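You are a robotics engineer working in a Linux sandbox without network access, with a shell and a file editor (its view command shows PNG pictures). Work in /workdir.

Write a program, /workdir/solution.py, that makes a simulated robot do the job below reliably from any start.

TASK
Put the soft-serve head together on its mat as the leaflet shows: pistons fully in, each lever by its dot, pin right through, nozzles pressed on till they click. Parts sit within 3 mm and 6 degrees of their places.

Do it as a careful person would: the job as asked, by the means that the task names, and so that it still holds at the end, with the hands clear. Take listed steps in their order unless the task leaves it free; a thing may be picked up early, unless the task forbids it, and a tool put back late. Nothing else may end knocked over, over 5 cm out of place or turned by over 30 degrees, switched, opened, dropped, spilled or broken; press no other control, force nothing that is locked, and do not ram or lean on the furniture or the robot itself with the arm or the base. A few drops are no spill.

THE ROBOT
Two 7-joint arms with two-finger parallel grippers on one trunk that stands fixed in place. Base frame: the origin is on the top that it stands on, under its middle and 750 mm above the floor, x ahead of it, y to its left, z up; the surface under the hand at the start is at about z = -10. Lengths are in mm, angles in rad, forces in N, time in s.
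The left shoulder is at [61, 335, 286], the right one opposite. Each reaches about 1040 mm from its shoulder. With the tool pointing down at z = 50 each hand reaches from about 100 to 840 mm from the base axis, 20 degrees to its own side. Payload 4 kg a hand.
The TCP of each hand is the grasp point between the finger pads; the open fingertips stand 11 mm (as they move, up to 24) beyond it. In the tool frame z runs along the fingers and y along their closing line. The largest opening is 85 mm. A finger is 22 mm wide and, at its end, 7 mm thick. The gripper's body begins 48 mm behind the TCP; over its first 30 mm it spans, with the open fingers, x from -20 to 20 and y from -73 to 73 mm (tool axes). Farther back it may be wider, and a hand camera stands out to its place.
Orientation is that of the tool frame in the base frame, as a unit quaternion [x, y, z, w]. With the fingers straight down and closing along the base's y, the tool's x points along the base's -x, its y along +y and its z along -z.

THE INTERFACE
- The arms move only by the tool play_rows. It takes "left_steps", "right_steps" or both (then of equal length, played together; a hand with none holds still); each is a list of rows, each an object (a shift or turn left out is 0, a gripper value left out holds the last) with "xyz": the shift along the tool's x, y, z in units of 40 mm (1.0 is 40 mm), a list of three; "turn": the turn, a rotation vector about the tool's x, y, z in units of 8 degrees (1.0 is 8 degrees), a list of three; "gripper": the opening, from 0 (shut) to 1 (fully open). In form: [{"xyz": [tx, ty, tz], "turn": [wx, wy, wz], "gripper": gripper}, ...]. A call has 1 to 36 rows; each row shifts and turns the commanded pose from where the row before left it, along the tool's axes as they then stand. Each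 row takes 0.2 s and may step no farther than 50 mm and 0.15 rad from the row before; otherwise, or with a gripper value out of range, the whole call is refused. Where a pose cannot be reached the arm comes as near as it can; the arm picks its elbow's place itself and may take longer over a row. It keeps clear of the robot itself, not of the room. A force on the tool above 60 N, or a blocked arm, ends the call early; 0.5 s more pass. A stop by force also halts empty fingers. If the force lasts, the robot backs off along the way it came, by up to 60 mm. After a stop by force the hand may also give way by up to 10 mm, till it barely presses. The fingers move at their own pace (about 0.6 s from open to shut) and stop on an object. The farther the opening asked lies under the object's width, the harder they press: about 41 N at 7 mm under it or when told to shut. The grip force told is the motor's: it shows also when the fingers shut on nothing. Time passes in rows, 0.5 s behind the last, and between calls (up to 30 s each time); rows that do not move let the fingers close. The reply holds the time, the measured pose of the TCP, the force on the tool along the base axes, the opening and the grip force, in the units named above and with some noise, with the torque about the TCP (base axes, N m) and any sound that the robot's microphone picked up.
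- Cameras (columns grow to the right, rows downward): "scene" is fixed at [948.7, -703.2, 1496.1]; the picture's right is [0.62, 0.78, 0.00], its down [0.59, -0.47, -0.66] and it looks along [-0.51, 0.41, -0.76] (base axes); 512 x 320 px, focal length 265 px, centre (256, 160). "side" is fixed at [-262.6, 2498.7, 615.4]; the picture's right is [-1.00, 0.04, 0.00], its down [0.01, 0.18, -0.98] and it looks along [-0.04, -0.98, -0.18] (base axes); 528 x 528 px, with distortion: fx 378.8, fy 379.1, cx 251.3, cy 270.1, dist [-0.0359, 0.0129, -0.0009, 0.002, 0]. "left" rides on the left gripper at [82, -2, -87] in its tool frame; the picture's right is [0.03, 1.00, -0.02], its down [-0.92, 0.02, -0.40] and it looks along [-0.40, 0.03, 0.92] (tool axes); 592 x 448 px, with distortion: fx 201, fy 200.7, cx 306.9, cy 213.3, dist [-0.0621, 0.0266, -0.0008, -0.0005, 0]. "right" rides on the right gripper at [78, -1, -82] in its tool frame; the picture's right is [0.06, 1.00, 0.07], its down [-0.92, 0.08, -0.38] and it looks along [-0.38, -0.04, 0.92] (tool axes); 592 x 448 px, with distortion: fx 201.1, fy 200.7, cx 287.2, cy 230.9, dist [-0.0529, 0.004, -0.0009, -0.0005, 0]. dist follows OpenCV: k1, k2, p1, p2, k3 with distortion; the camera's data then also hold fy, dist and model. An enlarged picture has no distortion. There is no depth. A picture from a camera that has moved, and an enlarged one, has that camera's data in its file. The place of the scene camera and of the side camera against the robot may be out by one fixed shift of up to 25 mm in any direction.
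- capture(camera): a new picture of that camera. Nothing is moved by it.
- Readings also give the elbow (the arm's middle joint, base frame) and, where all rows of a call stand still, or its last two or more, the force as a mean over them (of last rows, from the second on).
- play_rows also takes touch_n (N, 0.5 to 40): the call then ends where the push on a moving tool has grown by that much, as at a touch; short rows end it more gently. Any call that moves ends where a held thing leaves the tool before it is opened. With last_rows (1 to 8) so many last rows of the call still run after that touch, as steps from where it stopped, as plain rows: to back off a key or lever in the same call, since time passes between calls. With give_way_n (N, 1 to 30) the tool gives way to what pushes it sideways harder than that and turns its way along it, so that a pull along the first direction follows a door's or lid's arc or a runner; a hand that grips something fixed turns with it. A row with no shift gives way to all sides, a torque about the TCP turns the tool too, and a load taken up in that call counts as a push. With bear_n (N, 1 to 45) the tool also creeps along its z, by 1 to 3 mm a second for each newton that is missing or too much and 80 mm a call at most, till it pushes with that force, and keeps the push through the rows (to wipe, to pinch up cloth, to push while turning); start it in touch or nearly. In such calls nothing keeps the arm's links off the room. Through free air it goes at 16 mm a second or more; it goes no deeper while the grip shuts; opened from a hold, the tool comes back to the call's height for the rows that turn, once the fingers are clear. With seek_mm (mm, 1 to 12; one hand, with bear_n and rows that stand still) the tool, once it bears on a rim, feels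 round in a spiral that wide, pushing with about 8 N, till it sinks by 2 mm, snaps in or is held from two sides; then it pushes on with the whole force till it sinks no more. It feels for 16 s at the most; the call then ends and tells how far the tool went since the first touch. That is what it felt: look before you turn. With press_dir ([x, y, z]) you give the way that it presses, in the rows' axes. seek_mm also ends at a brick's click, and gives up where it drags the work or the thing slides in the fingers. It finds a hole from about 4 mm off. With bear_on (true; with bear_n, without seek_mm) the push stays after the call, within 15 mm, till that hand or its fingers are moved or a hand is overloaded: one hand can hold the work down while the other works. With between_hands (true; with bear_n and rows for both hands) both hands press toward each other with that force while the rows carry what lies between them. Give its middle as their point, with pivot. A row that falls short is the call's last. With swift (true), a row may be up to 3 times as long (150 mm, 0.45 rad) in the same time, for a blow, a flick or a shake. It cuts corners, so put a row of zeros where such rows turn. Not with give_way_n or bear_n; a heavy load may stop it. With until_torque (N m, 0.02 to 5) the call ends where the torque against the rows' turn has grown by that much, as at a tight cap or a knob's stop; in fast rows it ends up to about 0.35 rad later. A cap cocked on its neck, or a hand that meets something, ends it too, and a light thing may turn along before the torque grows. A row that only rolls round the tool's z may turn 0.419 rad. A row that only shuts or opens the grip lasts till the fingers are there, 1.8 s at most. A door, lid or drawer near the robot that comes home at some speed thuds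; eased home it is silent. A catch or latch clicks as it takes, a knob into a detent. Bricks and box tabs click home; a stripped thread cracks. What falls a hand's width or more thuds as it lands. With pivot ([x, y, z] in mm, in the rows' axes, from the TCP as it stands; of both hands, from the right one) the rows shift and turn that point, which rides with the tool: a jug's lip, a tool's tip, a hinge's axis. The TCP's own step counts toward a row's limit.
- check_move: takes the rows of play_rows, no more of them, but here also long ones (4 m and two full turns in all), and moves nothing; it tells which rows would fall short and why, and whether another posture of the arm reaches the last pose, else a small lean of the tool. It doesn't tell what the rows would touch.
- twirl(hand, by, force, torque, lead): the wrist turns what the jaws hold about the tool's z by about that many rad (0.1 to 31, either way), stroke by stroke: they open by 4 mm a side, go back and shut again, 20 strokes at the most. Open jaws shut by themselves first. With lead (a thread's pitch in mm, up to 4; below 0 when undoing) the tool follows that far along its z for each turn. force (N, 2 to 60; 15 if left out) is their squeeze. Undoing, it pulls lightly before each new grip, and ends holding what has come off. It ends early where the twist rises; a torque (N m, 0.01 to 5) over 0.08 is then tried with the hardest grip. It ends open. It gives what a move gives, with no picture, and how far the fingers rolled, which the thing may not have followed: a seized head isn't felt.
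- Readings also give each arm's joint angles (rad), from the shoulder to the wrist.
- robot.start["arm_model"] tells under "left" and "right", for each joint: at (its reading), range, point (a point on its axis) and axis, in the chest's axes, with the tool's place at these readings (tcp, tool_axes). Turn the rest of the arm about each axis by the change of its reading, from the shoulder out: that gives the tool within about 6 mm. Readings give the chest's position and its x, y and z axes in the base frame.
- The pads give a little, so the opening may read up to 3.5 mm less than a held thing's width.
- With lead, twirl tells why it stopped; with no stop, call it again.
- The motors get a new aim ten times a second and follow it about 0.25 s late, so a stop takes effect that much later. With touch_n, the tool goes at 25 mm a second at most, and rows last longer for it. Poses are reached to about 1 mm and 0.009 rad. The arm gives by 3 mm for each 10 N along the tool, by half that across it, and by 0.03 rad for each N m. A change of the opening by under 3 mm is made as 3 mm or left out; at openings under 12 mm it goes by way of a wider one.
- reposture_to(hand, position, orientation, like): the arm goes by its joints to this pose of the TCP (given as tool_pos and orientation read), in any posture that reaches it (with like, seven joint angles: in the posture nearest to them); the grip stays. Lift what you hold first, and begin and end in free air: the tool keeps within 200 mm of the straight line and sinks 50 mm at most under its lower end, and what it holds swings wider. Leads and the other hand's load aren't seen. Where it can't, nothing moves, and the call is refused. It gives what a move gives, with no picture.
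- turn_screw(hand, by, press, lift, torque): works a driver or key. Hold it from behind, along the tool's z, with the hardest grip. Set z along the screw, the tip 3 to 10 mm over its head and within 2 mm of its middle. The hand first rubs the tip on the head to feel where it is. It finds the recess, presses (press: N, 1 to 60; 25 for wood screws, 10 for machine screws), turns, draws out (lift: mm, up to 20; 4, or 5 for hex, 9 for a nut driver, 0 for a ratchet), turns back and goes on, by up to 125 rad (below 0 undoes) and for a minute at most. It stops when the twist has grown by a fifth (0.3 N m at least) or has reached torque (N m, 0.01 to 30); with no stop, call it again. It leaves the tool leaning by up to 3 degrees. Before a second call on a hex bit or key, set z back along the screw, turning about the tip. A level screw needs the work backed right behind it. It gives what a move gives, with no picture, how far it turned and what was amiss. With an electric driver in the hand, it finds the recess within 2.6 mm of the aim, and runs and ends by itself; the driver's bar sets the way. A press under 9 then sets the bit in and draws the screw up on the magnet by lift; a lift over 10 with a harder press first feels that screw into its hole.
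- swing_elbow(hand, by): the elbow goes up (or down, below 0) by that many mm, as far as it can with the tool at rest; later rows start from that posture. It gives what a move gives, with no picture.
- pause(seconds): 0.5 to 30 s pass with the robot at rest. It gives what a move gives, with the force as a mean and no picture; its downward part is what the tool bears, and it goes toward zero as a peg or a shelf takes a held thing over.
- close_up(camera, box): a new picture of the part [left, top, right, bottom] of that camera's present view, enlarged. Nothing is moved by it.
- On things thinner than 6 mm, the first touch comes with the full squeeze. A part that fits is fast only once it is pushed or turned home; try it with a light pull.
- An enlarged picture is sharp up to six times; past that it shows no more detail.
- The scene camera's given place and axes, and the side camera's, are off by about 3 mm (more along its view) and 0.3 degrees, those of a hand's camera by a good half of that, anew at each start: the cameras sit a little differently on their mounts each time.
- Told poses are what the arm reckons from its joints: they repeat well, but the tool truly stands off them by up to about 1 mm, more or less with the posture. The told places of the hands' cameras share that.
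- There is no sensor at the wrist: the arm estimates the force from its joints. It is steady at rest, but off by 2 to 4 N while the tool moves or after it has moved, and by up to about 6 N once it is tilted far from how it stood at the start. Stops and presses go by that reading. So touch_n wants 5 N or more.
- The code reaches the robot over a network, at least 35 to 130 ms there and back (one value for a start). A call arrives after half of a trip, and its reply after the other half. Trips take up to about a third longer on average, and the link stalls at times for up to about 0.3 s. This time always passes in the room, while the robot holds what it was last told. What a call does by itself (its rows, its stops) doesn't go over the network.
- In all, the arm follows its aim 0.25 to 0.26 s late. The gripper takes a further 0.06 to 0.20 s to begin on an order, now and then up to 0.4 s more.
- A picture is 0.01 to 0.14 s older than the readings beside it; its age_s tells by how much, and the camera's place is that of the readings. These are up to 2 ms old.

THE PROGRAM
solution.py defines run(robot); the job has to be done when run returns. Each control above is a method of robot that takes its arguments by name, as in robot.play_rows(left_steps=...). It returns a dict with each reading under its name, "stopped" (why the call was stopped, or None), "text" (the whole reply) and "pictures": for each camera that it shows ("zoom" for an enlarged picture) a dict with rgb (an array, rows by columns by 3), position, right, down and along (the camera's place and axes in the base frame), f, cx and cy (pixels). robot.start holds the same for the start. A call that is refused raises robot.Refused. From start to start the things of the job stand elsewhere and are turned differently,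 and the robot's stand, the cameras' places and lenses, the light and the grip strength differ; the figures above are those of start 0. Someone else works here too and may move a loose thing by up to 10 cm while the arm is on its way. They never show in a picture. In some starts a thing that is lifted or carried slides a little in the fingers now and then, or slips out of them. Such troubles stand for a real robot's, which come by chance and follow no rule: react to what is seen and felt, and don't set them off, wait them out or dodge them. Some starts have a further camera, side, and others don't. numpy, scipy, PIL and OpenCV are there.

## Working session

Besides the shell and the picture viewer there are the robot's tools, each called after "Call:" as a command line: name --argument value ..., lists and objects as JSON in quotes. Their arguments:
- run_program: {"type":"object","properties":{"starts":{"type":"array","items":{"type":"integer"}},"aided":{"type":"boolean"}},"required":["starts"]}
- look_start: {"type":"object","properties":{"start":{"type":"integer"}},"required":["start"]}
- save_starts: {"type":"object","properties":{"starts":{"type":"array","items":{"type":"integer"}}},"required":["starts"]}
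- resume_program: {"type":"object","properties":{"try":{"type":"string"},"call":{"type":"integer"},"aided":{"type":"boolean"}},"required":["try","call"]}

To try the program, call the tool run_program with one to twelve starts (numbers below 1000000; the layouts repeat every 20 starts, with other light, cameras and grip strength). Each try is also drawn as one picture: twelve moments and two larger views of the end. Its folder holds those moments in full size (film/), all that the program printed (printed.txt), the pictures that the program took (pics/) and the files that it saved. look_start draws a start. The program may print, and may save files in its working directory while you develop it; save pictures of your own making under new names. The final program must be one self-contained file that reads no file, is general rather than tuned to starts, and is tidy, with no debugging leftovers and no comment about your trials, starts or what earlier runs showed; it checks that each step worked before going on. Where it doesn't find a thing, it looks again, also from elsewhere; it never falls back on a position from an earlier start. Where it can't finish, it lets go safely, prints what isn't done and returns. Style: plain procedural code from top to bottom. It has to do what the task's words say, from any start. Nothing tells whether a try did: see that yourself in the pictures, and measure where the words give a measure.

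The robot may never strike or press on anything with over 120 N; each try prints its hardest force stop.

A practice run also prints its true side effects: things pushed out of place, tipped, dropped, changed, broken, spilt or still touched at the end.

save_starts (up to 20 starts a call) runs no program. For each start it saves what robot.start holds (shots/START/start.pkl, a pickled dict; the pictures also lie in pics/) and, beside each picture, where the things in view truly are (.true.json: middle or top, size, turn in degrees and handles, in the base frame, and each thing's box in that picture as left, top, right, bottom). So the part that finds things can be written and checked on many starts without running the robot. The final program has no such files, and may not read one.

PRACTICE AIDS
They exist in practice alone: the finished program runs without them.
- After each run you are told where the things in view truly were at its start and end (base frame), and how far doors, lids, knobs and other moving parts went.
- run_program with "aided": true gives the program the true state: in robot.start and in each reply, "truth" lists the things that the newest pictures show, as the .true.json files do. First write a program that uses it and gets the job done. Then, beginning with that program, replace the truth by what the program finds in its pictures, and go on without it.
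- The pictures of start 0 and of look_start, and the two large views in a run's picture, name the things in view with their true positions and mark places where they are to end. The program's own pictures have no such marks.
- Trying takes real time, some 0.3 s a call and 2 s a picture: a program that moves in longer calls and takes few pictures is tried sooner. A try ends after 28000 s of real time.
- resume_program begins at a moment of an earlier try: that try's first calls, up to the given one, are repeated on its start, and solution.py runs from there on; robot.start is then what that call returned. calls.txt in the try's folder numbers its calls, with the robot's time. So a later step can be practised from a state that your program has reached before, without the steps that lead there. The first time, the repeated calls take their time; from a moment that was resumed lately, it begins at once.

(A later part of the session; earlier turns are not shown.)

```bash
cd /workdir && cat src/80_job.py src/85_survey.py
```

```text
# ---------------------------------------------------------------- seating parts

PUSH_IN_GRIP = {"piston": 45, "nozzle": 53, "stopper": 45, "lever": 4, "pin": 0}
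PUSH_HOME = {"piston": 45, "nozzle": 53, "stopper": 45, "lever": 12, "pin": 45}


def stroke_of(part):
    return STROKE[part.kind] * part.scale


def misfit(cell, part):
    """How far the part stands out of its seat, how far aside of it, and by how many degrees askew."""
    offset = inverse(seat_pose(cell, part)) @ part.pose
    askew = norm(turn_between(np.eye(4), offset)) if part.kind == "lever" else np.arccos(min(offset[2, 2], 1))
    return offset[2, 3], norm(offset[:2, 3]), askew / DEG


def has_entered(cell, part):
    out, aside, askew = misfit(cell, part)
    return out < stroke_of(part) - 2.5 and aside < 4 and askew < 12


def check_seat(cell, part, views):
    """Measures how the part sits in the block, and whether it is home. Tells if it is in at all."""
    guesses = [advanced(seat_pose(cell, part), out) for out in np.arange(0, stroke_of(part), 1.5)]
    if part.kind == "nozzle" and part.clicked:
        part.pose = guesses[0]
    elif not (follow(cell, part, views, guesses, CLOSE) and has_entered(cell, part)):
        return False
    out, aside, askew = misfit(cell, part)
    part.in_block = inverse(cell.block.pose) @ part.pose
    part.home = out < 1.6 and aside < 2.4 and askew < 4.5 and (part.clicked or part.kind != "nozzle")
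    return True


def look_over(cell, parts):
    """Checks the seats of these parts with both cameras, from further sides if one doesn't show."""
    for azimuth, elevation in ((75, 55), (110, 45), (45, 70)):
        if parts:
            for hand in HANDS:
                side = cell.block.pose[:3, :3] @ slope_up(azimuth * SIDE[hand], elevation)
                watch(cell, hand, middle(cell.block.form, cell.block.pose), side, 250)
            views = look_at_head(cell, HANDS)
            parts = [part for part in parts if not check_seat(cell, part, views)]
    for part in parts:
        if part.pose is not None:
            print(lose(part, "is not in its seat"))


def far_side(cell, part):
    """The face of the head that lies in line with the push that seats the part."""
    seat = shifted(seat_pose(cell, part), -18 * Z if part.kind == "pin" else 0)
    line = apply(seat, np.arange(-200, 0, 0.25)[:, None] * Z)
    inside = np.any([distance_to(t.form, t.pose, line) < 0 for t in [cell.block] + parts_in_block(cell)], 0)
    return frame(line[inside.argmax()], axes_along(-seat[:3, 2], Z))


def brace(cell, hand, part, other_tools, other_gap):
    """Sets shut fingertips behind the head, so that it can't slide while the other hand pushes the part in."""
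    face = far_side(cell, part)
    tool = best_push(cell, hand, face, 0, [part], other_tools, other_gap)
    if tool is None:
        raise Setback(f"the {hand} hand can't get behind the block")
    on_block = inverse(cell.block.pose) @ tool
    set_gap(cell, hand, 0)
    join_other(cell, hand, off_face(tool, face[:3, 2]))
    look_at_head(cell, [hand])
    glide(cell, hand, shifted(cell.block.pose @ on_block, 5 * face[:3, 2]), 70)
    glide(cell, hand, shifted(cell.block.pose @ on_block, 0.3 * face[:3, 2]), 15)


def draw_off(cell, hand, outward):
    """Takes shut fingertips off a face and lifts them."""
    glide(cell, hand, shifted(cell.aim[hand], 6 * outward), 40)
    glide(cell, hand, advanced(cell.aim[hand], -HOVER))


def stiffness(way):
    """About how many N the arm takes to give by a mm against this direction."""
    return 1.3 + 2 * way[2] ** 2


def press(cell, ways, force, farthest, rests):
    """The first hand pushes its way till something clicks or the force is reached, and a second
    one pushes back alike. Then they ease off. Rests are the forces that they read in free air."""
    starts, clicks, pusher = dict(cell.aim), cell.clicks, next(iter(ways))

    def push(hand):
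        return (rests[hand] - force_on(cell, hand)) @ ways[hand]

    def gone(hand):
        return (tool_pose(cell, hand) - starts[hand])[:3, 3] @ ways[hand]

    for _ in range(40):
        if push(pusher) > force or gone(pusher) > farthest or cell.clicks > clicks:
            break
        wanted = {hand: min(force + 1.5, push(hand) + 7) if hand == pusher else push(pusher) for hand in ways}
        steps = {hand: np.clip(wanted[hand] - push(hand), -7, 7) / stiffness(way) * way for hand, way in ways.items()}
        if not glide_together(cell, {hand: shifted(cell.aim[hand], step) for hand, step in steps.items()}, 16):
            break
    glide_together(cell, {hand: shifted(starts[hand], gone(hand) * way) for hand, way in ways.items()}, 50)
    return cell.clicks > clicks


def tool_for(cell, part, placing, out):
    """The tool's pose at which the held part stands so far out of its seat."""
    return advanced(seat_pose(cell, part) @ placing.roll, out) @ inverse(part.in_hand)


def sight_part(cell, hands, part):
    """Measures the block, and the part that the first of the hands holds near its seat."""
    scene = np.vstack([skin_of(part), apply(seat_pose(cell, part), part.form.skin)])
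    views = check_block(cell, [look_at(cell, hand, scene, 30) for hand in hands])
    check_grip(cell, hands[0], part, views)


def aim(cell, hands, part, placing):
    """Lines the held part up before its seat, by where the cameras see it against the block."""
    for _ in range(4):
        sight_part(cell, hands, part)
        before = part.pose
        glide(cell, hands[0], tool_for(cell, part, placing, stroke_of(part) + STANDOFF), 40)
        if moved(part.form, before, part.pose) < 2.5:
            return


def enter(cell, hands, part, placing):
    """Brings the tip of the held part into its seat; where it meets the rim, tries a little to the sides."""
    hand, out = hands[0], max(stroke_of(part) - 22, placing.short)
    for aside in (0, 0.7, -0.7, 1.4, -1.4):
        aim(cell, hands, part, placing)
        shift = aside * seat_pose(cell, part)[:3, 0]
        if aside:
            glide(cell, hand, shifted(cell.aim[hand], shift))
        glide(cell, hand, shifted(tool_for(cell, part, placing, out), shift), 16, touch_n=9)
        if not has_entered(cell, part):
            glide(cell, hand, tool_for(cell, part, placing, stroke_of(part) + STANDOFF), 30)
        elif out > placing.short:
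            sight_part(cell, hands, part)
        if has_entered(cell, part):
            return
    raise Setback(f"the {name_of(part)} doesn't go in")


def feed(cell, hand, part, placing):
    """Slides the entered part on, in stages, and twists it where it binds."""
    twists = [frame(axes=turn(placing.twist * 9 * DEG * Z))] * 2 * abs(placing.twist)
    for _ in range(10):
        before = misfit(cell, part)[0]
        if before < placing.short + 1.5:
            return
        out = max(before - 45, placing.short)
        glide(cell, hand, tool_for(cell, part, placing, out), 16, touch_n=9)
        look_at_head(cell, [hand])
        if misfit(cell, part)[0] > out + 3:
            if not twists:
                return
            placing.roll = placing.roll @ twists.pop()
            glide(cell, hand, tool_for(cell, part, placing, misfit(cell, part)[0]), 10)


def insert(cell, hand, part, placing):
    """Puts the held part into its seat, as far as the grip allows, and lets it go."""
    other, hands, outward = OTHER[hand], [hand], seat_pose(cell, part)[:3, 2]
    hover = shifted(tool_for(cell, part, placing, stroke_of(part) + 10), 25 * Z)
    end = tool_for(cell, part, placing, placing.short)
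    tools, ways = [hover, end, advanced(end, -HOVER)], {hand: -outward}
    make_way(cell, hand, tools)
    reach(cell, hand, hover)
    sight_part(cell, hands, part)
    if part.kind in SEATING_HAND:
        brace(cell, other, part, tools, part.width + 12)
        ways[other] = outward
    elif watch(cell, other, apply(seat_pose(cell, part), stroke_of(part) * Z),
               SIDE[other] * cell.block.pose[:3, 1] + 0.5 * (Z + outward), 230):
        hands.append(other)
    rests = {hand: force_on(cell, hand) for hand in HANDS}
    enter(cell, hands, part, placing)
    if part.kind != "nozzle":
        feed(cell, hand, part, placing)
    if not placing.short:
        part.clicked = press(cell, ways, PUSH_IN_GRIP[part.kind], misfit(cell, part)[0] + 5, rests)
    part.in_block = inverse(cell.block.pose) @ part.pose
    let_go(cell, hand, part.width + 12)
    if other in ways:
        draw_off(cell, other, -outward)
    if not check_seat(cell, part, look_at_head(cell, hands, skin_of(part))):
        look_over(cell, [part])


def press_home(cell, part):
    """Presses a part that has entered its seat all the way in, with shut fingertips."""
    outward, out = seat_pose(cell, part)[:3, 2], max(misfit(cell, part)[0], 0)
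    face = frame(apply(part.pose, part.form.skin[:, 2].max() * Z), seat_pose(cell, part)[:3, :3])
    hands = sorted(HANDS, key=lambda hand: -SIDE[hand] * (face[1, 3] + 1000 * outward[1]))
    pushes = ((hand, best_push(cell, hand, face, out, [part])) for hand in hands)
    hand, tool = next((push for push in pushes if push[1] is not None), (None, None))
    if hand is None:
        raise Setback(f"the fingers can't get at the {name_of(part)} to press it")
    hover, on_block = off_face(tool, outward), inverse(cell.block.pose) @ tool
    tools, sideways = [hover, tool, shifted(tool, -out * outward)], abs(outward[2]) < 0.5
    make_way(cell, hand, tools)
    set_gap(cell, hand, 0)
    reach(cell, hand, hover)
    if sideways:
        brace(cell, OTHER[hand], part, tools, 0)
    look_at_head(cell, [hand])
    glide(cell, hand, shifted(cell.block.pose @ on_block, 5 * outward), 70)
    rests, end = {hand: force_on(cell, hand) for hand in HANDS}, shifted(cell.block.pose @ on_block, -out * outward)
    glide(cell, hand, end, 16, touch_n=9)
    ways = {hand: -outward, OTHER[hand]: outward} if sideways else {hand: -outward}
    part.clicked = press(cell, ways, PUSH_HOME[part.kind], (cell.aim[hand] - end)[:3, 3] @ outward + 6, rests)
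    draw_off(cell, hand, outward)
    if sideways:
        draw_off(cell, OTHER[hand], -outward)
    if not check_seat(cell, part, look_at_head(cell, [hand], skin_of(part))):
        look_over(cell, [part])


def fit_part(cell, part):
    """Takes the part, from wherever it now is, home into its seat."""
    if cell.block.pose is None:
        find_again(cell, cell.block)
        look_over(cell, parts_in_block(cell))
    if part.pose is None and norm(part.last_seen - seat_pose(cell, part)[:3, 3]) < 200:
        look_over(cell, [part])
    if part.pose is None:
        find_again(cell, part)
    if part.in_block is None:
        hand, placing = fetch(cell, part)
        insert(cell, hand, part, placing)
    if part.in_block is not None and not part.home:
        press_home(cell, part)


def withdraw(cell):
    """Lifts any hand that is close to something."""
    for hand in HANDS:
        points = surroundings(cell, [cell.held[hand]])
        if cell.block.pose is None or spare_room(cell, hand, tool_pose(cell, hand), joint_angles(cell, hand), points) < 10:
            glide(cell, hand, shifted(cell.aim[hand], HOVER * Z), 60)


# ---------------------------------------------------------------- the job

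def new_cell(robot):
    """All that is known of the robot and the things before it."""
    block, leaflet = new_thing("block"), new_thing("leaflet")
    cell = Record(robot=robot, reading=robot.start, table=-7.0, block=block, leaflet=leaflet,
                  things=[block, leaflet], parts=[], held=dict.fromkeys(HANDS), clicks=0,
                  mount={hand: np.zeros(6) for hand in HANDS},
                  camera={hand: camera_in_tool(robot.start, hand) for hand in HANDS})
    cell.aim = {hand: tool_pose(cell, hand) for hand in HANDS}
    return cell


def rise_to_overview(cell):
    for hand in HANDS:
        tool = tool_pose(cell, hand)
        glide(cell, hand, shifted(tool, max(0, 335 - tool[2, 3]) * Z), 200)
        glide(cell, hand, frame((490, 330 * SIDE[hand], 350), tool[:3, :3]), 200)
    for hand in HANDS:
        axes = tool_axes(heading(70 * DEG * SIDE[hand]), 32 * DEG, heading(100 * DEG * SIDE[hand]))
        swing_to(cell, hand, postures(hand, [frame((560, 250 * SIDE[hand], 330), axes)])[0][0])


def read_dots(cell, views):
    """The colours of the dots on the block, along its x."""
    block = cell.block
    dots = apply(block.pose, block.scale * np.array([(x, -12, 48.2) for x in STATIONS]))
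    seen = np.array([tint_of(sample(view.rgb, project(view, dots[None])))[0] for view in views
                     if len(visible(view, dots, [(block.form, block.pose)])) == 3]).reshape(-1, 3, 3)
    return min(itertools.permutations(COLOURS),
               key=lambda order: ((seen - [TINTS[colour][0] for colour in order]) ** 2).sum())


def list_parts(scale, colours):
    """The parts in the leaflet's order, each with its seat."""
    def part(kind, colour, origin, axis):
        return new_thing(kind, colour, scale, frame(scale * np.array(origin), axes_along(axis, X)))

    levers = [part("lever", colour, (x, 24, 48), Z) for x, colour in zip(STATIONS, colours)]
    return ([part("piston", "white", (x, -30, 24), Y) for x in STATIONS]
            + [part("nozzle", "black", (x, -36, 24), -Y) for x in STATIONS]
            + [part("stopper", "blue", (x, -15, 28.7), Z) for x in (-26, 26)]
            + sorted(levers, key=lambda lever: COLOURS.index(lever.colour))
            + [part("pin", "steel", (-79, 28, 59), X)])


def survey_block(cell):
    """Finds the block and the leaflet, and from the block the job's size and the table's height."""
    block, pad_views = cell.block, []
    for hand in HANDS:
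        pad_views.append(look_at(cell, hand, apply(tool_pose(cell, hand), PADS.skin), 6))
        pad_views[-1].screens = []
    calibrate(cell, pad_views, [])
    wides = [look_round(cell, hand) for hand in HANDS]
    if not find_level(cell, block, wides, block.last_seen, 300):
        find_again(cell, block)
    find_level(cell, cell.leaflet, wides, block.pose[:3, 3] - 180 * X, 260)
    views = [look_at(cell, hand, skin_of(block), 30) for hand in HANDS]
    for azimuth, elevation, distance, camera_side in ((115, 56, 250, 70), (60, 64, 220, -15)):
        for hand in HANDS:
            if watch(cell, hand, middle(block.form, block.pose), slope_up(azimuth * SIDE[hand], elevation),
                     distance, 2 * heading(camera_side * DEG * SIDE[hand])):
                views.append(look_at(cell, hand, skin_of(block), 25))
    size_block(cell, views)
    calibrate(cell, pad_views, views)
    if edge_score(views, block.form, block.pose) < 0.5:
        raise lose(block, "can't be made out")
    cell.table = block.pose[2, 3] - MAT
    cell.parts = list_parts(block.scale, read_dots(cell, views))
    cell.things += cell.parts


def survey_parts(cell):
    """Finds the two drying boards and the parts on and about them."""
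    for name, side, kinds in (("piston board", 1, ("piston", "pin")),
                              ("lever board", -1, ("nozzle", "stopper", "lever"))):
        board, place = new_thing(name, scale=cell.block.scale), apply(cell.block.pose, (30, 290 * side, 0))
        parts = [part for part in cell.parts if part.kind in kinds]
        for part in parts:
            part.last_seen = place
        cell.things.append(board)
        search(cell, [board] + parts, place)


def assemble(cell):
    """Fits the parts in their order, and looks the head over before the levers, before the pin and at the end."""
    attempts = collections.Counter()
    while part := next((part for part in cell.parts if not part.home), None):
        attempts[id(part)] += 1
        if attempts[id(part)] > 4:
            return
        try:
            if holder_of(cell, part) and attempts[id(part)] % 2:
                lay_down(cell, holder_of(cell, part), part)
            fit_part(cell, part)
            if part.home and any(part is cell.parts[i] for i in (7, 10, 11)):
                look_over(cell, parts_in_block(cell))
        except Setback as setback:
            print(setback)
            withdraw(cell)


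def run(robot):
    cell = new_cell(robot)
    rise_to_overview(cell)
    survey_block(cell)
    survey_parts(cell)
    assemble(cell)
    for hand in HANDS:
        stand_aside(cell, hand)
    undone = [name_of(part) for part in cell.parts if not part.home]
    print("Not done: " + ", ".join(undone) if undone else "The head is put together.")
```

```bash
cd /workdir && cat src/30_vision.py src/40_arms.py
```

```text
# ---------------------------------------------------------------- pictures

def mounted(told, mount):
    """A camera's true pose, from the told one and its shift and turn on its mount."""
    return told @ frame(mount[:3], turn(mount[3:]))


def as_view(picture, mount=np.zeros(6), screens=()):
    """A picture with its camera's pose. Screens are (shape, pose) pairs that block the view."""
    axes = np.stack([picture["right"], picture["down"], picture["along"]], 1)
    told = frame(picture["position"], axes_along(axes[:, 2], axes[:, 0]))
    lens = np.array([[picture["f"], 0, picture["cx"] - 0.5],
                     [0, picture.get("fy", picture["f"]), picture["cy"] - 0.5], [0, 0, 1]])
    rgb = np.ascontiguousarray(picture["rgb"], np.uint8)
    if picture.get("dist") is not None:
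        rgb = cv2.undistort(rgb, lens, np.array(picture["dist"], float))
    tone = cv2.GaussianBlur((rgb.astype(np.float32) / 255) ** 0.8, (0, 0), 0.9)
    slopes = [cv2.Sobel(tone, cv2.CV_32F, *order, scale=0.125) for order in ((1, 0), (0, 1))]
    return Record(rgb=rgb, slopes=slopes, lens=lens, told=told, pose=mounted(told, mount),
                  screens=list(screens))


def project(view, points):
    local = apply(inverse(view.pose), points)
    return (local / np.maximum(local[..., 2:], 1.0)) @ view.lens[:2].T


def ray(view, pixels):
    pixels = np.asarray(pixels, float)
    flat = (pixels - view.lens[:2, 2]) / np.diag(view.lens)[:2]
    return unit(np.concatenate([flat, np.ones_like(flat[..., :1])], -1)) @ view.pose[:3, :3].T


def on_level(view, pixels, height):
    """Where the rays of pixels meet a level plane."""
    eye, rays = view.pose[:3, 3], ray(view, pixels)
    return eye + rays * (height - eye[2]) / np.minimum(rays[..., 2:], -1e-3)


def in_picture(view, pixels, border=3):
    size = np.array(view.rgb.shape[1::-1])
    return ((pixels > border) & (pixels < size - 1 - border)).all(-1)


def sample(image, pixels):
    pixels = np.asarray(pixels, np.float32)
    return cv2.remap(image, pixels[..., 0], pixels[..., 1], cv2.INTER_LINEAR)


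def visible(view, points, screens):
    """Indices of the points that show in the view."""
    keep = np.flatnonzero(in_picture(view, project(view, points)))
    for form, pose in list(screens) + view.screens:
        if len(keep) and form.hulls:
            keep = keep[~hides(form, pose, view.pose[:3, 3], points[keep])]
    return keep


def match_edges(view, form, pose, reach, screens=()):
    """Looks for the picture's edges within reach of those that the shape would show.

    Gives each edge point with the direction in which it was searched, how far off the
    picture's edge lies, how clear that is, and the size of a pixel there.
    """
    eye = view.pose[:3, 3]
    points, directions, weights = outline(form, pose, eye)
    index = np.flatnonzero(weights > 0)
    index = index[visible(view, points[index], [(form, pose), *screens])]
    if len(index) < 4:
        return None
    points, directions, weights = points[index], directions[index], weights[index]
    sideways = unit(np.cross(directions, points - eye))
    pixels = project(view, points)
    tangent = unit(project(view, points + 0.1 * directions) - pixels)
    normal = tangent[:, ::-1] * [-1, 1]
    pixel_size = 0.1 / dot(project(view, points + 0.1 * sideways) - pixels, normal)
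    span = max(2.0, reach / np.median(np.abs(pixel_size)))
    steps = np.arange(-int(span) - 2, int(span) + 3)
    track = pixels[:, None] + steps[:, None] * normal[:, None]
    along_u, along_v = (sample(slope, track) for slope in view.slopes)
    across = norm(along_u * normal[:, None, :1] + along_v * normal[:, None, 1:])
    askew = norm(along_u * tangent[:, None, :1] + along_v * tangent[:, None, 1:])
    before, here, after = across[:, :-2], across[:, 1:-1], across[:, 2:]
    strength = np.maximum(here - 2 * askew[:, 1:-1] - 0.003, 0) * (here >= before) * (here > after)
    best = (np.sqrt(strength) * np.exp(-0.7 * (steps[1:-1] / span) ** 2)).argmax(1)
    at = np.arange(len(points)), best
    fine = (after[at] - before[at]) / np.maximum(4 * here[at] - 2 * (before[at] + after[at]), 1e-6)
    return Record(index=index, points=points, sideways=sideways, weights=weights,
                  off=(steps[1:-1][best] + np.clip(fine, -0.5, 0.5)) * pixel_size,
                  clarity=strength[at] / (strength[at] + 0.012), pixel=np.abs(pixel_size))


def best_step(matches, slopes, reach, stiffness, rest=0.0):
    """Robust least squares: the change of the unknowns that brings the matched edges together."""
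    step = np.zeros(len(stiffness))
    for _ in range(4):
        left, right = np.diag(stiffness), np.multiply(stiffness, rest)
        for m, slope in zip(matches, slopes):
            misses = (m.off - slope @ step) / np.maximum(0.25 * reach, 0.6 * m.pixel)
            weighted = slope.T * m.weights * m.clarity / (0.04 + m.pixel ** 2) / (1 + misses ** 2)
            left, right = left + weighted @ slope, right + weighted @ m.off
        step = np.linalg.solve(left, right)
    return step


# How firmly a fit is held to its first guess, in shift and in turn.
FREE = (0.3, 0.3, 0.3, 300, 300, 300)
LEVEL = (0.3, 0.3, 0.3, 1e12, 1e12, 300)
CLOSE = (10, 10, 10, 8e3, 8e3, 8e3)
SHIFT_ONLY = (30, 30, 30, 1e12, 1e12, 1e12)
STANDING = (1, 1, 100, 1e12, 1e12, 300)


def fit_pose(views, form, pose, reaches, screens=(), hold=FREE):
    """Moves the shape till its edges lie on those in the views, looking ever less far for them."""
    total = np.zeros(6)
    for reach in reaches:
        matches = [m for view in views if (m := match_edges(view, form, pose, reach, screens))]
        centre = middle(form, pose)
        slopes = [np.c_[m.sideways, np.cross(m.points - centre, m.sideways)] for m in matches]
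        step = best_step(matches, slopes, reach, hold, -total)
        pose, total = shifted(turned(pose, step[3:], centre), step[:3]), total + step
    return pose


# Scores above which a part is taken as seen, and as seen beyond doubt.
SURE, CLEAR = 0.3, 0.42


def edge_score(views, form, pose, reach=0.7, screens=()):
    """The share of the shape's edges that the views confirm."""
    found, wanted = 0.0, 5.0
    for view in views:
        if m := match_edges(view, form, pose, reach, screens):
            near = np.exp(-0.5 * (m.off / np.maximum(0.7 * reach, m.pixel)) ** 2)
            found += (m.weights * m.clarity * near).sum()
            wanted += m.weights.sum()
    return found / wanted


# ---------------------------------------------------------------- the arms' reach

HANDS = ("left", "right")
OTHER = {"left": "right", "right": "left"}
SIDE = {"left": 1, "right": -1}
UPPER_ARM, FOREARM, WRIST_TO_TCP = 420.8, 314.4, 309.5
LINK_RADIUS = 50
FULL_GAP = 85


def shoulder(hand):
    return np.array([60, 330 * SIDE[hand], 285.8])


def joint_signs(hand):
    side = SIDE[hand]
    return np.array([-side, 1, side, 1, side, 1, side])


def forward(hand, joints):
    """The tool's pose, the elbow and the wrist at these joint angles."""
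    q = joints * joint_signs(hand)
    upper = turn(q[0] * Z) @ turn(q[1] * Y)
    fore = upper @ turn(q[2] * Z) @ turn(q[3] * Y)
    tool = fore @ turn(q[4] * Z) @ turn(q[5] * Y) @ turn((q[6] + np.pi) * Z)
    elbow = shoulder(hand) + UPPER_ARM * upper[:, 2]
    wrist = elbow + FOREARM * fore[:, 2]
    return frame(wrist + WRIST_TO_TCP * tool[:, 2], tool), elbow, wrist


def postures(hand, poses):
    """Joint angles with a raised elbow for each pose, and their strain; inf is out of reach."""
    swings = np.array([0, 0.3, -0.3, 0.6, -0.6])
    count = len(poses)
    poses, swing = np.repeat(poses, len(swings), 0), np.tile(swings, count)[:, None]
    to_wrist = poses[:, :3, 3] - WRIST_TO_TCP * poses[:, :3, 2] - shoulder(hand)
    length, line = norm(to_wrist)[:, None], unit(to_wrist)
    up = unit(Z - line * line[:, 2:])
    along = np.minimum((UPPER_ARM ** 2 - FOREARM ** 2 + length ** 2) / (2 * length), UPPER_ARM)
    out = np.cos(swing) * up + np.sin(swing) * np.cross(up, line)
    upper = along * line + np.sqrt(np.maximum(UPPER_ARM ** 2 - along ** 2, 0)) * out
    angles, chain = [], Rotation.identity(len(poses))
    for link in (upper, to_wrist - upper, poses[:, :3, 2]):
        local = chain.inv().apply(unit(link))
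        pair = np.c_[np.arctan2(local[:, 1], local[:, 0]), np.arccos(np.clip(local[:, 2], -1, 1))]
        angles.append(pair)
        chain = chain * Rotation.from_euler("ZY", pair)
    local = chain.inv().apply(-poses[:, :3, 0])
    q = np.c_[np.hstack(angles), np.arctan2(local[:, 1], local[:, 0])]
    room = np.c_[q[:, 3] - 0.33, 2.45 - q[:, 3], q[:, 5] - 0.2, 1.97 - q[:, 5],
                 2.7 - np.abs(q[:, [0, 2, 4]]), 2.85 - np.abs(q[:, 6]), 1.6 - q[:, 1]]
    strain = 2 * swing[:, 0] ** 2 + (np.maximum(1 - room / 0.35, 0) ** 2).sum(1)
    strain = np.where(room.min(1) > 0, strain, np.inf).reshape(count, -1)
    best = np.arange(count), strain.argmin(1)
    return q.reshape(count, -1, 7)[best] * joint_signs(hand), strain[best]


def arm_spine(hand, tool, elbow):
    """Points along the middle of the arm, from the shoulder to the gripper's body."""
    joints = [shoulder(hand), elbow, apply(tool, -WRIST_TO_TCP * Z), apply(tool, -170 * Z)]
    return np.vstack([np.linspace(a, b, 9) for a, b in zip(joints, joints[1:])])


def tool_axes(camera_side, lean=0.0, toward=X):
    """Fingers down with the camera to one side, then with the wrist leant toward a direction."""
    return turn(lean * unit(np.cross(Z, toward))) @ axes_along(-Z, camera_side)


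# ---------------------------------------------------------------- room to move

def tool_pose(cell, hand):
    return frame(cell.reading[hand + "_tool_pos"],
                 Rotation.from_quat(cell.reading[hand + "_orientation"]).as_matrix())


def finger_gap(cell, hand):
    return cell.reading[hand + "_finger_gap"]


def force_on(cell, hand):
    return np.array(cell.reading[hand + "_wrist_force"])


def joint_angles(cell, hand):
    return np.array(cell.reading[hand + "_joint angles"])


def joint_travel(cell, hand, joints):
    return np.abs(joints - joint_angles(cell, hand)).max(-1)


def gripper(cell, hand):
    """The hand's shape and pose as they are now."""
    return gripper_shape(round(finger_gap(cell, hand))), tool_pose(cell, hand)


def known(cell, but=()):
    return [t for t in cell.things if t.pose is not None and not any(t is b for b in but)]


def surroundings(cell, but=(), hand=None, near=None):
    """Points on the known things, or those near a pose, and for a hand on the other hand."""
    bodies = [(t.form, t.pose) for t in known(cell, but)]
    if hand:
        bodies.append(gripper(cell, OTHER[hand]))
    points = np.vstack([apply(pose, form.skin) for form, pose in bodies] + [np.zeros((0, 3))])
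    return points if near is None else points[norm(points - near[:3, 3]) < 400]


def clearance(cell, form, pose, points, enough, floor=True):
    """The room that a shape has from the points and the table, counted up to enough."""
    room = min(enough, lowest(form, pose) - cell.table) if floor else enough
    local = apply(inverse(pose), points)
    near = ((local > form.skin.min(0) - enough) & (local < form.skin.max(0) + enough)).all(1)
    return min(room, distance_to(form, pose, points[near]).min()) if near.any() else room


def arm_clearance(cell, hand, tool, joints, other_spine=None, leaflet=True):
    """The room that the arm's links have from the leaflet and from the other arm."""
    spine = arm_spine(hand, tool, forward(hand, joints)[1])
    room = np.inf
    if other_spine is not None:
        room = norm(spine[:, None] - other_spine).min() - 2 * LINK_RADIUS
    if leaflet and cell.leaflet.pose is not None:
        sheet = apply(cell.leaflet.pose, cell.leaflet.form.skin[::3])
        room = min(room, norm(spine[:, None] - sheet).min() - LINK_RADIUS)
    return room


def arm_fits(cell, hand, tool, other_tool=None):
    """Whether the arm reaches a pose clear of the leaflet, and of the other arm with its tool so placed."""
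    (joints,), (strain,) = postures(hand, [tool])
    other_spine = None
    if other_tool is not None:
        elbow = forward(OTHER[hand], postures(OTHER[hand], [other_tool])[0][0])[1]
        other_spine = arm_spine(OTHER[hand], other_tool, elbow)
    return np.isfinite(strain) and arm_clearance(cell, hand, tool, joints, other_spine) > 20


def spine_now(cell, hand):
    return arm_spine(hand, tool_pose(cell, hand), np.array(cell.reading[hand + "_elbow"]))


def spare_room(cell, hand, tool, joints, points):
    """The room that arm, hand and load would have in a posture, counted up to 30."""
    room = min(clearance(cell, gripper(cell, hand)[0], tool, points, 30),
               arm_clearance(cell, hand, tool, joints, spine_now(cell, OTHER[hand])))
    if held := cell.held[hand]:
        room = min(room, clearance(cell, held.form, tool @ held.in_hand, points, 30))
    return room


def way_is_free(cell, hand, corners, points):
    """Whether a way through these joint angles keeps clear, the more so away from its ends."""
    ends = np.array([tool_pose(cell, hand)[:3, 3], forward(hand, corners[-1])[0][:3, 3]])
    error = ends[0] - forward(hand, corners[0])[0][:3, 3]
    for leg, (first, last) in enumerate(zip(corners, corners[1:])):
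        swept = np.abs((last - first) * [3, 3, 3, 2, 1.5, 1.5, 0.6]).max()
        for share in np.linspace(0, 1, 3 + int(swept / 0.1))[1:]:
            joints = first + share * (last - first)
            pose = shifted(forward(hand, joints)[0], error * (1 - share) * (leg == 0))
            wanted = min(30, 3 + 0.3 * norm(ends - pose[:3, 3]).min())
            if spare_room(cell, hand, pose, joints, points) < wanted:
                return False
    return True


# ---------------------------------------------------------------- moving

class Setback(Exception):
    """A step didn't work out; it may be tried again."""


def note(cell, reply, goals):
    """Keeps a move's readings and the poses now commanded. A held part goes along, unless it has slipped out."""
    cell.reading = reply
    cell.clicks += "click" in reply["text"] or "snap" in reply["text"]
    arrived = not reply["stopped"] and all(
        norm(tool_pose(cell, hand)[:3, 3] - goal[:3, 3]) < 6 + 1.2 * norm(force_on(cell, hand))
        for hand, goal in goals.items())
    cell.aim.update(goals if arrived else {hand: tool_pose(cell, hand) for hand in goals})
    for holder, part in cell.held.items():
        if part:
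            part.pose = tool_pose(cell, holder) @ part.in_hand
            if finger_gap(cell, holder) < 0.3 * part.width:
                cell.held[holder] = None
                raise lose(part, "slipped out of the fingers")
    return arrived


def glide_together(cell, goals, speed, **stops):
    """Moves the tools straight to their poses. Tells if they got there."""
    ways = {hand: inverse(cell.aim[hand]) @ goal for hand, goal in goals.items()}
    ways = {hand: (way[:3, 3], turn_between(np.eye(4), way)) for hand, way in ways.items()}
    count = min(36, 1 + int(max(max(norm(shift) / (0.2 * speed), norm(twist) / 0.1) for shift, twist in ways.values())))
    rows = {hand + "_steps": [{"xyz": (shift @ turn(twist * i / count) / count / 40).tolist(),
                               "turn": (twist / count / (8 * DEG)).tolist()} for i in range(count)]
            for hand, (shift, twist) in ways.items()}
    return note(cell, cell.robot.play_rows(**rows, **stops), goals)


def glide(cell, hand, goal, speed=120, **stops):
    return glide_together(cell, {hand: goal}, speed, **stops)


def set_gap(cell, hand, gap):
    rows = [{"gripper": float(np.clip(gap / FULL_GAP, 0, 1))}]
    note(cell, cell.robot.play_rows(**{hand + "_steps": rows}), {})


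def swing_to(cell, hand, joints):
    """Moves the arm by its joints, in shorter legs where a long one is refused. Tells if it got there."""
    pose = forward(hand, joints)[0]
    try:
        return note(cell, cell.robot.reposture_to(
            hand=hand, position=pose[:3, 3].tolist(), like=joints.tolist(),
            orientation=Rotation.from_matrix(pose[:3, :3]).as_quat().tolist()), {hand: pose})
    except cell.robot.Refused:
        halfway = (joint_angles(cell, hand) + joints) / 2
        return (joint_travel(cell, hand, joints) > 0.4
                and swing_to(cell, hand, halfway) and swing_to(cell, hand, joints))


def travel(cell, hand, goal):
    """Brings the tool to a pose in free air, going over what is in the way. Tells if it did."""
    joints, strain = postures(hand, [goal])
    if np.isinf(strain[0]):
        return False
    start, end = joint_angles(cell, hand), joints[0]
    points = surroundings(cell, [cell.held[hand]], hand)
    if spare_room(cell, hand, goal, end, points) < 3:
        return False
    lift = np.array([0, -1, 0, 0.3, 0, 0.3, 0])
    for first, last in ((0, 0), (0.12, 0), (0, 0.12), (0.12, 0.12), (0.25, 0), (0, 0.25),
                        (0.25, 0.25), (0.45, 0.45)):
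        corners = [start] + [q + by * lift for q, by in ((start, first), (end, last)) if by] + [end]
        if way_is_free(cell, hand, corners, points):
            return all(swing_to(cell, hand, corner) for corner in corners[1:])
    return False


# ---------------------------------------------------------------- looking

def camera_in_tool(start, hand):
    tool = frame(start[hand + "_tool_pos"],
                 Rotation.from_quat(start[hand + "_orientation"]).as_matrix())
    return inverse(tool) @ as_view(start["pictures"][hand]).told


def hand_view(cell, hand, picture):
    view = as_view(picture, cell.mount[hand], [gripper(cell, h) for h in HANDS])
    view.hand, view.tool = hand, tool_pose(cell, hand)
    return view


def look(cell, hand):
    return hand_view(cell, hand, cell.robot.capture(camera=hand)["pictures"][hand])


def look_at(cell, hand, points, margin=8):
    """An enlarged view that just holds the points."""
    lens = cell.robot.start["pictures"][hand]
    size = np.array(lens["rgb"].shape[1::-1])
    local = apply(inverse(tool_pose(cell, hand) @ cell.camera[hand]), np.reshape(points, (-1, 3)))
    local = np.vstack([local + margin * step for step in (X, -X, Y, -Y)])
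    flat = np.clip(local[:, :2] / np.maximum(local[:, 2:], 20), -1.5, 1.5)
    squared = dot(flat, flat)[:, None]
    k1, k2 = lens.get("dist", (0, 0))[:2]
    pixels = lens["f"] * flat * (1 + k1 * squared + k2 * squared ** 2) + [lens["cx"], lens["cy"]]
    low, high = np.clip([pixels.min(0), pixels.max(0)], 0, size)
    half = size * np.clip(((high - low) / size).max(), 0.17, 0.9) / 2
    centre = np.clip((low + high) / 2, half, size - half)
    corners = np.round(np.r_[centre - half, centre + half]).astype(int).tolist()
    return hand_view(cell, hand, cell.robot.close_up(camera=hand, box=corners)["pictures"]["zoom"])


def slope_up(azimuth, elevation):
    return np.cos(elevation * DEG) * heading(azimuth * DEG) + np.sin(elevation * DEG) * Z


def watch(cell, hand, target, side, distance, camera_side=np.zeros(3)):
    """Brings the hand's camera to see the target from about that side. Tells if it did."""
    sides = [unit(side)] + [slope_up(a, e) for e in (35, 50, 65, 80) for a in range(0, 360, 30)]
    sight = cell.camera[hand] @ frame(axes=axes_along([0, -0.2, 1], X))
    rolls = np.array([frame(axes=turn(a * DEG * Z)) @ inverse(sight) for a in range(0, 360, 30)])
    poses, costs = [], []
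    for toward, farther in itertools.product(sides, (1, 1.35, 1.8)):
        tools = frame(target + farther * distance * toward, axes_along(-toward, X)) @ rolls
        poses.append(tools)
        costs.append(3 * norm(toward - unit(side)) + 1.5 * farther - tools[:, :3, 0] @ camera_side)
    poses = np.vstack(poses)
    joints, strain = postures(hand, poses)
    costs = np.concatenate(costs) + strain + 0.3 * joint_travel(cell, hand, joints)
    return any(travel(cell, hand, poses[i]) for i in np.argsort(costs)[:150])
```

```bash
cd /workdir && cat src/50_finding.py
```

```text
# ---------------------------------------------------------------- colours
# A tint is log(red / green), log(blue / green) and log brightness, against the table top.

TINTS = {
    "brown": ((0.47, -0.35, -0.70), (0.20, 0.35, 0.35)),
    "yellow": ((0.06, -0.90, 0.10), (0.15, 0.38, 0.35)),
    "pink": ((0.55, 0.13, 0.00), (0.22, 0.22, 0.35)),
    "blue": ((-0.50, 0.55, -0.30), (0.28, 0.25, 0.40)),
    "black": ((0.04, -0.06, -1.10), (0.16, 0.17, 0.55)),
    "green": ((-0.33, -0.14, -0.25), (0.12, 0.15, 0.45)),
    "white": ((-0.02, -0.05, 0.60), (0.13, 0.15, 0.28)),
    "steel": ((0.02, -0.18, 0.00), (0.22, 0.30, 0.70)),
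    "grey": ((0.00, 0.00, -0.05), (0.12, 0.12, 0.40)),
    "mat": ((-0.04, -0.09, -0.85), (0.12, 0.14, 0.35)),
}


def tint_of(rgb):
    mix = np.float32([[1, 0, 1 / 3], [-1, -1, 1 / 3], [0, 1, 1 / 3]])
    return np.log(rgb.astype(np.float32) + 4) @ mix


def level_grid(centre, radius, spacing, height):
    ticks = np.arange(-radius, radius + 1, spacing)
    xs, ys = np.meshgrid(centre[0] + ticks, centre[1] + ticks)
    return np.stack([xs, ys, np.full(xs.shape, float(height))], -1)


def look_round(cell, hand):
    """A whole view, with the table top's tint and a mask of where the hands don't block it."""
    view = look(cell, hand)
    rows, columns = view.rgb.shape[:2]
    pixels = np.stack(np.meshgrid(np.arange(4, columns, 8), np.arange(4, rows, 8)), -1)
    free = np.zeros(pixels.shape[:2], np.uint8)
    free.flat[visible(view, view.pose[:3, 3] + 900 * ray(view, pixels).reshape(-1, 3), [])] = 1
    free = cv2.resize(free, (columns, rows)) * (view.rgb.max(2) > 0)
    view.free = cv2.erode(free, np.ones((5, 5))).astype(np.float32)
    spots = project(view, level_grid((600, 0), 560, 28, cell.table)[:, 10:-10])
    tints = tint_of(sample(view.rgb, spots))[sample(view.free, spots) > 0.9]
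    usual = np.float32([0.08, -0.07, 4.95])
    crowd = np.exp(-0.5 * norm((tints[:, None] - tints) / (0.04, 0.04, 0.2)) ** 2).sum(1)
    crowd *= np.exp(-0.5 * norm((tints - usual) / (0.15, 0.15, 0.4)) ** 2)
    view.grey = tints[crowd.argmax()] if len(tints) else usual
    return view


def likeness(view, rgb, colour):
    centre, spread = np.float32(TINTS[colour])
    return np.exp(-0.5 * norm((tint_of(rgb) - view.grey - centre) / spread) ** 2)


# ---------------------------------------------------------------- finding the big things

def rectangle(half_x, half_y, z):
    along = np.linspace(-1, 1, 7)[:-1]
    side = np.c_[along, np.ones(6)]
    corners = np.vstack([side, -side, side[:, ::-1] * [1, -1], side[:, ::-1] * [-1, 1]])
    return np.c_[corners * [half_x, half_y], np.full(24, z)]


SHEET = frame(axes=turn(-27 * DEG * Y)) @ frame(148 * Z, axes_along(X, Y))
PATCHES = {
    "block": [(rectangle(72, 30, 52), "white", 1), (rectangle(104, 88, 0) + 10 * Y, "mat", 1)],
    "lever board": [(rectangle(118, 98, 9), "green", 1), (rectangle(145, 125, 0), "green", -1)],
    "piston board": [(rectangle(118, 88, 9), "green", 1), (rectangle(145, 115, 0), "green", -1)],
    "leaflet": [(apply(SHEET, rectangle(195, 133, 0)), "white", 1.5),
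                (apply(SHEET, rectangle(226, 164, 0)), "white", -1)],
}


def level_guesses(cell, thing, views, around, radius):
    """Poses on the table at which the views show the thing's colours, the likeliest first."""
    places = level_grid(around, radius, 16, cell.table).reshape(-1, 3)
    turns = [turn(angle * DEG * Z) for angle in range(0, 360, 10)]
    scores = np.zeros((len(turns), len(places)))
    for view, (points, colour, weight) in itertools.product(views, PATCHES[thing.kind]):
        evidence = cv2.blur((likeness(view, view.rgb, colour) - 0.35) * view.free, (3, 3))
        local = np.float32(apply(inverse(view.pose), places) @ view.lens.T)
        for score, axes in zip(scores, turns):
            offsets = thing.scale * points @ axes.T @ view.pose[:3, :3] @ view.lens.T
            rays = local[:, None] + np.float32(offsets)
            score += weight * sample(evidence, rays[..., :2] / np.maximum(rays[..., 2:], 1)).mean(1)
    best = scores.max(1)
    peaks = np.flatnonzero((best >= np.roll(best, 1)) & (best >= np.roll(best, -1)))
    return [frame(places[scores[i].argmax()], turns[i])
            for i in peaks[np.argsort(-best[peaks])][:4] if best[i] >= best.max() - 0.3 * abs(best.max())]


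def find_level(cell, thing, views, around, radius):
    """Finds a big thing that stands level on the table. Tells if it did."""
    guesses = [thing.pose]
    if thing.pose is None:
        guesses = [shifted(guess, shift) for guess in level_guesses(cell, thing, views, around, radius)
                   for shift in level_grid((0, 0), 12, 12, 0).reshape(-1, 3)]
    pose = best_fit(views, thing.form, guesses, 11, 16, hold=STANDING if cell.parts else LEVEL)
    if edge_score(views, thing.form, pose, 2) > (0.3 if thing is cell.leaflet else 0.15):
        thing.pose = pose
    return thing.pose is not None


def calibrate(cell, pad_views, block_views):
    """Fits how the cameras sit on the hands, and the block's pose and size, to views of the
    hands' own open pads and of the block.

    The unknowns: each camera's shift and turn on its mount, the block's shift, turn and
    growth, and a small shift of each view for what the arm doesn't know of its own place.
    """
    block = cell.block
    stiffness = np.r_[[25, 25, 8, 3e6, 3e6, 3e6] * 2, [0.1] * 5, [250] * 3 * len(block_views)]
    total = np.r_[cell.mount["left"], cell.mount["right"], np.zeros(len(stiffness) - 12)]
    for reach in (3.5, 3, 2.5, 2, 1.5, 1, 0.7, 0.7):
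        targets = [(view, block.form, block.pose) for view in block_views]
        targets += [(view, PADS, view.tool) for view in pad_views]
        matches, slopes = [], []
        for i, (view, form, pose) in enumerate(targets):
            if m := match_edges(view, form, pose, reach):
                slope = np.zeros((len(m.off), len(total)))
                first, axes = 6 * HANDS.index(view.hand), view.pose[:3, :3]
                swings = np.cross(m.points - view.pose[:3, 3], m.sideways)
                slope[:, first:first + 6] = -np.c_[m.sideways @ axes, swings @ axes]
                if i < len(block_views):
                    arms = m.points - pose[:3, 3]
                    slope[:, 12:17] = np.c_[m.sideways, np.cross(arms, m.sideways) @ Z, dot(arms, m.sideways)]
                    slope[:, 17 + 3 * i:20 + 3 * i] = -m.sideways
                matches.append(m)
                slopes.append(slope)
        step = best_step(matches, slopes, reach, stiffness, -total)
        total += step
        if block_views:
            block.pose = shifted(turned(block.pose, step[15] * Z, block.pose[:3, 3]), step[12:15])
            resize(block, block.scale * (1 + step[16]))
        cell.mount = dict(zip(HANDS, total[:12].reshape(2, 6)))
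        slacks = list(total[17:].reshape(-1, 3)) + [0] * len(pad_views)
        for view, slack in zip(block_views + pad_views, slacks):
            view.pose = shifted(mounted(view.told, cell.mount[view.hand]), slack)


def along_rays(pose, place, views, slides):
    """The pose slid along each view's line of sight to a place."""
    return [shifted(pose, slide * unit(view.pose[:3, 3] - place)) for view in views for slide in slides]


def size_block(cell, views):
    """Gives the roughly placed block the size and pose that suit the views best."""
    block, fits = cell.block, []
    guesses = along_rays(block.pose, middle(block.form, block.pose), views[:2], range(-48, 49, 4))
    for scale in np.arange(0.91, 1.1, 0.03):
        resize(block, scale)
        pose = best_fit(views, block.form, guesses, 7, 3, hold=LEVEL)
        fits.append((edge_score(views, block.form, pose, 1.5), scale, pose))
    _, scale, block.pose = max(fits, key=lambda fit: fit[0])
    resize(block, scale)


# ---------------------------------------------------------------- finding the parts

BLOBS = {  # length and width of a part's coloured stretch, and the height of its middle on the part
    "piston": (90, 20, 46), "nozzle": (26, 24, 11), "stopper": (20, 14, 23),
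    "lever": (38, 16, 54), "pin": (166, 7, 87),
}
JOLTS = np.random.default_rng(0).normal(size=(40, 6))


def bar(length, width, angle, size):
    """A mask of a turned rectangle, on a grid of 2 mm."""
    local = level_grid((0, 0), size, 2, 0) @ turn(angle * Z)
    inside = np.clip(((length / 2, width / 2) - np.abs(local[..., :2])) / 2 + 0.5, 0, 1)
    return np.float32(inside.prod(-1))


def blobs(cell, view, part, around, radius):
    """Places and headings, just over the table, where the view shows something like the part."""
    length, width, _ = part.scale * np.array(BLOBS[part.kind])
    unclaimed = view.free.copy()
    for thing in known(cell):
        share = 0 if thing.colour == part.colour else {"block": 0.5, "leaflet": 0.2}.get(thing.kind, 1)
        pixels = project(view, apply(thing.pose, thing.form.skin))
        pixels = pixels[in_picture(view, pixels, -300)]
        if share < 1 and len(pixels):
            cover = cv2.fillConvexPoly(np.ones_like(unclaimed), cv2.convexHull(np.int32(pixels)), share)
            unclaimed *= cv2.erode(cover, np.ones((3, 3)))
    grid = level_grid(around, radius, 2, cell.table + 20)
    pixels = project(view, grid)
    plan = sample(view.rgb, pixels)
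    ground = cv2.medianBlur(plan, 2 * int(width) + 5)
    oddness = norm(tint_of(plan) - tint_of(ground)) ** 2
    alike = likeness(view, plan, part.colour)
    rivals = sum(likeness(view, plan, colour) for colour in COLOURS if colour != part.colour)
    evidence = alike ** 2 / (alike + rivals + 0.01) * oddness / (oddness + 0.015) * sample(unclaimed, pixels)
    evidence *= np.minimum(1, 3 * sum(likeness(view, ground, colour) for colour in {"grey", "green", "mat", "white"} - {part.colour}))
    evidence *= 1 - 0.5 * likeness(view, ground, part.colour)
    angles = np.linspace(0, np.pi, int(6 + 2.5 * length / width), endpoint=False)
    size = 2 * int((length + width) / 4 + 8)
    responses = []
    for angle in angles:
        core = bar(length, width, angle, size)
        rim = bar(length + 16, width + 16, angle, size) - bar(length + 4, width + 4, angle, size)
        ends = bar(length + 26, width, angle, size) - bar(length + 8, width, angle, size)
        responses.append(cv2.filter2D(evidence, -1, core / core.sum() - rim / rim.sum() - 0.6 * ends / ends.sum()))
    response, which = np.max(responses, 0), np.argmax(responses, 0)
    floor = max(0.08, 0.35 * response.max())
    while response.max() > floor:
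        at = np.unravel_index(response.argmax(), response.shape)
        yield grid[at], heading(angles[which[at]])
        local = np.abs((grid - grid[at]) @ turn(angles[which[at]] * Z))
        response[(local[..., 0] < 0.9 * length) & (local[..., 1] < width + 4)] = 0


def meeting(first, second):
    """Where the rays of two sightings come nearest, and how near."""
    eyes = [sighting.view.pose[:3, 3] for sighting in (first, second)]
    runs = np.linalg.lstsq(np.c_[first.ray, -second.ray], eyes[1] - eyes[0])[0]
    one, other = eyes[0] + runs[0] * first.ray, eyes[1] + runs[1] * second.ray
    return (one + other) / 2, norm(one - other)


def rolls_of(part, step):
    return [turn(roll * DEG * Z) for roll in range(0, 360, step if part.kind == "lever" else 360)]


def part_guesses(part, centre, sightings):
    """The ways in which a part may lie with its coloured stretch at the centre."""
    length, width, height = part.scale * np.array(BLOBS[part.kind])
    if length > 2 * width:
        axes = [Z] + [turn(angle * DEG * unit(np.cross(s.along, s.ray))) @ s.along
                      for s in sightings for angle in range(0, 360, 15)]
    else:
        axes = [Z, -Z] + [slope_up(a, e) for e in range(-60, 61, 20) for a in range(0, 360, 15 + abs(e) // 4)]
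    return [frame(centre, axes_along(axis, Z) @ roll) @ frame(-height * Z)
            for axis in axes for roll in rolls_of(part, 30)]


def look_alikes(part, pose, views):
    """Poses that might be mistaken for this one: slid, rolled, end for end, askew or nearer."""
    height = part.scale * BLOBS[part.kind][2]
    slides = np.arange(-2 - height // 15, 3 + height // 15) * 2.5
    changes = [frame(slide * Z, flip @ roll) for flip in (np.eye(3), turn(np.pi * X))
               for roll in rolls_of(part, 20) for slide in (slides if part.kind != "lever" else [0])]
    changes += [frame(2.5 * jolt[:3], turn(jolt[3:] * 3.5 / height)) for jolt in JOLTS]
    return ([pose @ frame(height * Z) @ change @ frame(-height * Z) for change in changes]
            + along_rays(pose, apply(pose, height * Z), views, range(-15, 16, 3)))


def best_fit(views, form, poses, reach, count, screens=(), hold=FREE):
    """Fits ever fewer of the guessed poses ever more closely. Gives the best one."""
    for keep, shares in ((count, (1, 0.8)), (count // 3 + 1, (0.6, 0.45)), (count // 8 + 1, (0.3, 0.2))):
        poses = sorted(poses, key=lambda pose: -edge_score(views, form, pose, reach * shares[0]))
        poses = [fit_pose(views, form, pose, reach * np.array(shares), screens * (keep < 9), hold)
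                 for pose in poses[:keep]]
    return max(poses, key=lambda pose: edge_score(views, form, pose, 0.18 * reach))


def screens_near(cell, place, but=()):
    return [(t.form, t.pose) for t in known(cell, but) if distance_to(t.form, t.pose, [place])[0] < 90]


def may_be(cell, part, first, second):
    """Whether two sightings meet over the table, at a place where no such part is known yet."""
    centre, miss = meeting(first, second)
    return (miss < 9 + BLOBS[part.kind][0] / 15 and norm(first.ray - second.ray) > 0.2
            and -8 < centre[2] - cell.table < 140
            and all(distance_to(t.form, t.pose, [centre])[0] > 2 for t in known(cell) if t.kind == part.kind))


def recognise(cell, part, sightings):
    """Gives the part its pose if two sightings show it."""
    centre = meeting(*sightings)[0]
    views, screens = [s.view for s in sightings], screens_near(cell, centre)
    pose = best_fit(views, part.form, part_guesses(part, centre, sightings), 5, 48, screens)
    for reach in (4, 3):
        pose = best_fit(views, part.form, look_alikes(part, pose, views), reach, 16, screens)
    refits = [fit_pose([view], part.form, pose, (1.5, 1), hold=SHIFT_ONLY) for view in views]
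    score = min(edge_score([view], part.form, refit, 0.8, screens) for view, refit in zip(views, refits))
    if score > SURE and lowest(part.form, pose) > cell.table - 6:
        part.pose = pose


def missing(things):
    return [thing for thing in things if thing.pose is None]


def spot(cell, hand, wide, parts, around, earlier):
    """Looks closely at whatever may be one of these like parts, and pairs it with earlier sightings."""
    margin = 1.25 * norm(parts[0].form.skin - BLOBS[parts[0].kind][2] * Z).max() + 6
    sightings = []
    for place, along in itertools.islice(blobs(cell, wide, parts[0], around, 330), len(parts) + 6):
        new = Record(ray=unit(place - wide.pose[:3, 3]), along=along, view=wide)
        partners = [old for old in earlier if may_be(cell, parts[0], old, new)]
        if missing(parts) and (partners or len(sightings) < len(parts) + 2):
            new.view = look_at(cell, hand, place, margin)
            sightings.append(new)
            for old in sorted(partners, key=lambda old: meeting(old, new)[1])[:2]:
                if missing(parts) and may_be(cell, parts[0], old, new):
                    recognise(cell, missing(parts)[0], (old, new))
    earlier += sightings


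VIEWPOINTS = [(-80, 66, 320), (100, 68, 320), (180, 62, 270), (0, 74, 250), (-130, 48, 250), (130, 48, 250)]


def search(cell, things, around, viewpoints=VIEWPOINTS):
    """Looks at a place on the table from one side after another till the things are found."""
    hand = max(HANDS, key=lambda hand: (cell.held[hand] is None, around[1] * SIDE[hand]))
    around, wides, sightings = np.r_[around[:2], cell.table], [], collections.defaultdict(list)
    for azimuth, elevation, distance in viewpoints:
        if missing(things) and watch(cell, hand, around, slope_up(azimuth * SIDE[hand], elevation), distance):
            wides.append(look_round(cell, hand))
            for thing in things:
                if thing.kind in PATCHES:
                    find_level(cell, thing, wides, around, 170)
            for colour in dict.fromkeys(thing.colour for thing in missing(things) if thing.colour):
                parts = [thing for thing in missing(things) if thing.colour == colour]
                spot(cell, hand, wides[-1], parts, around, sightings[colour])
```

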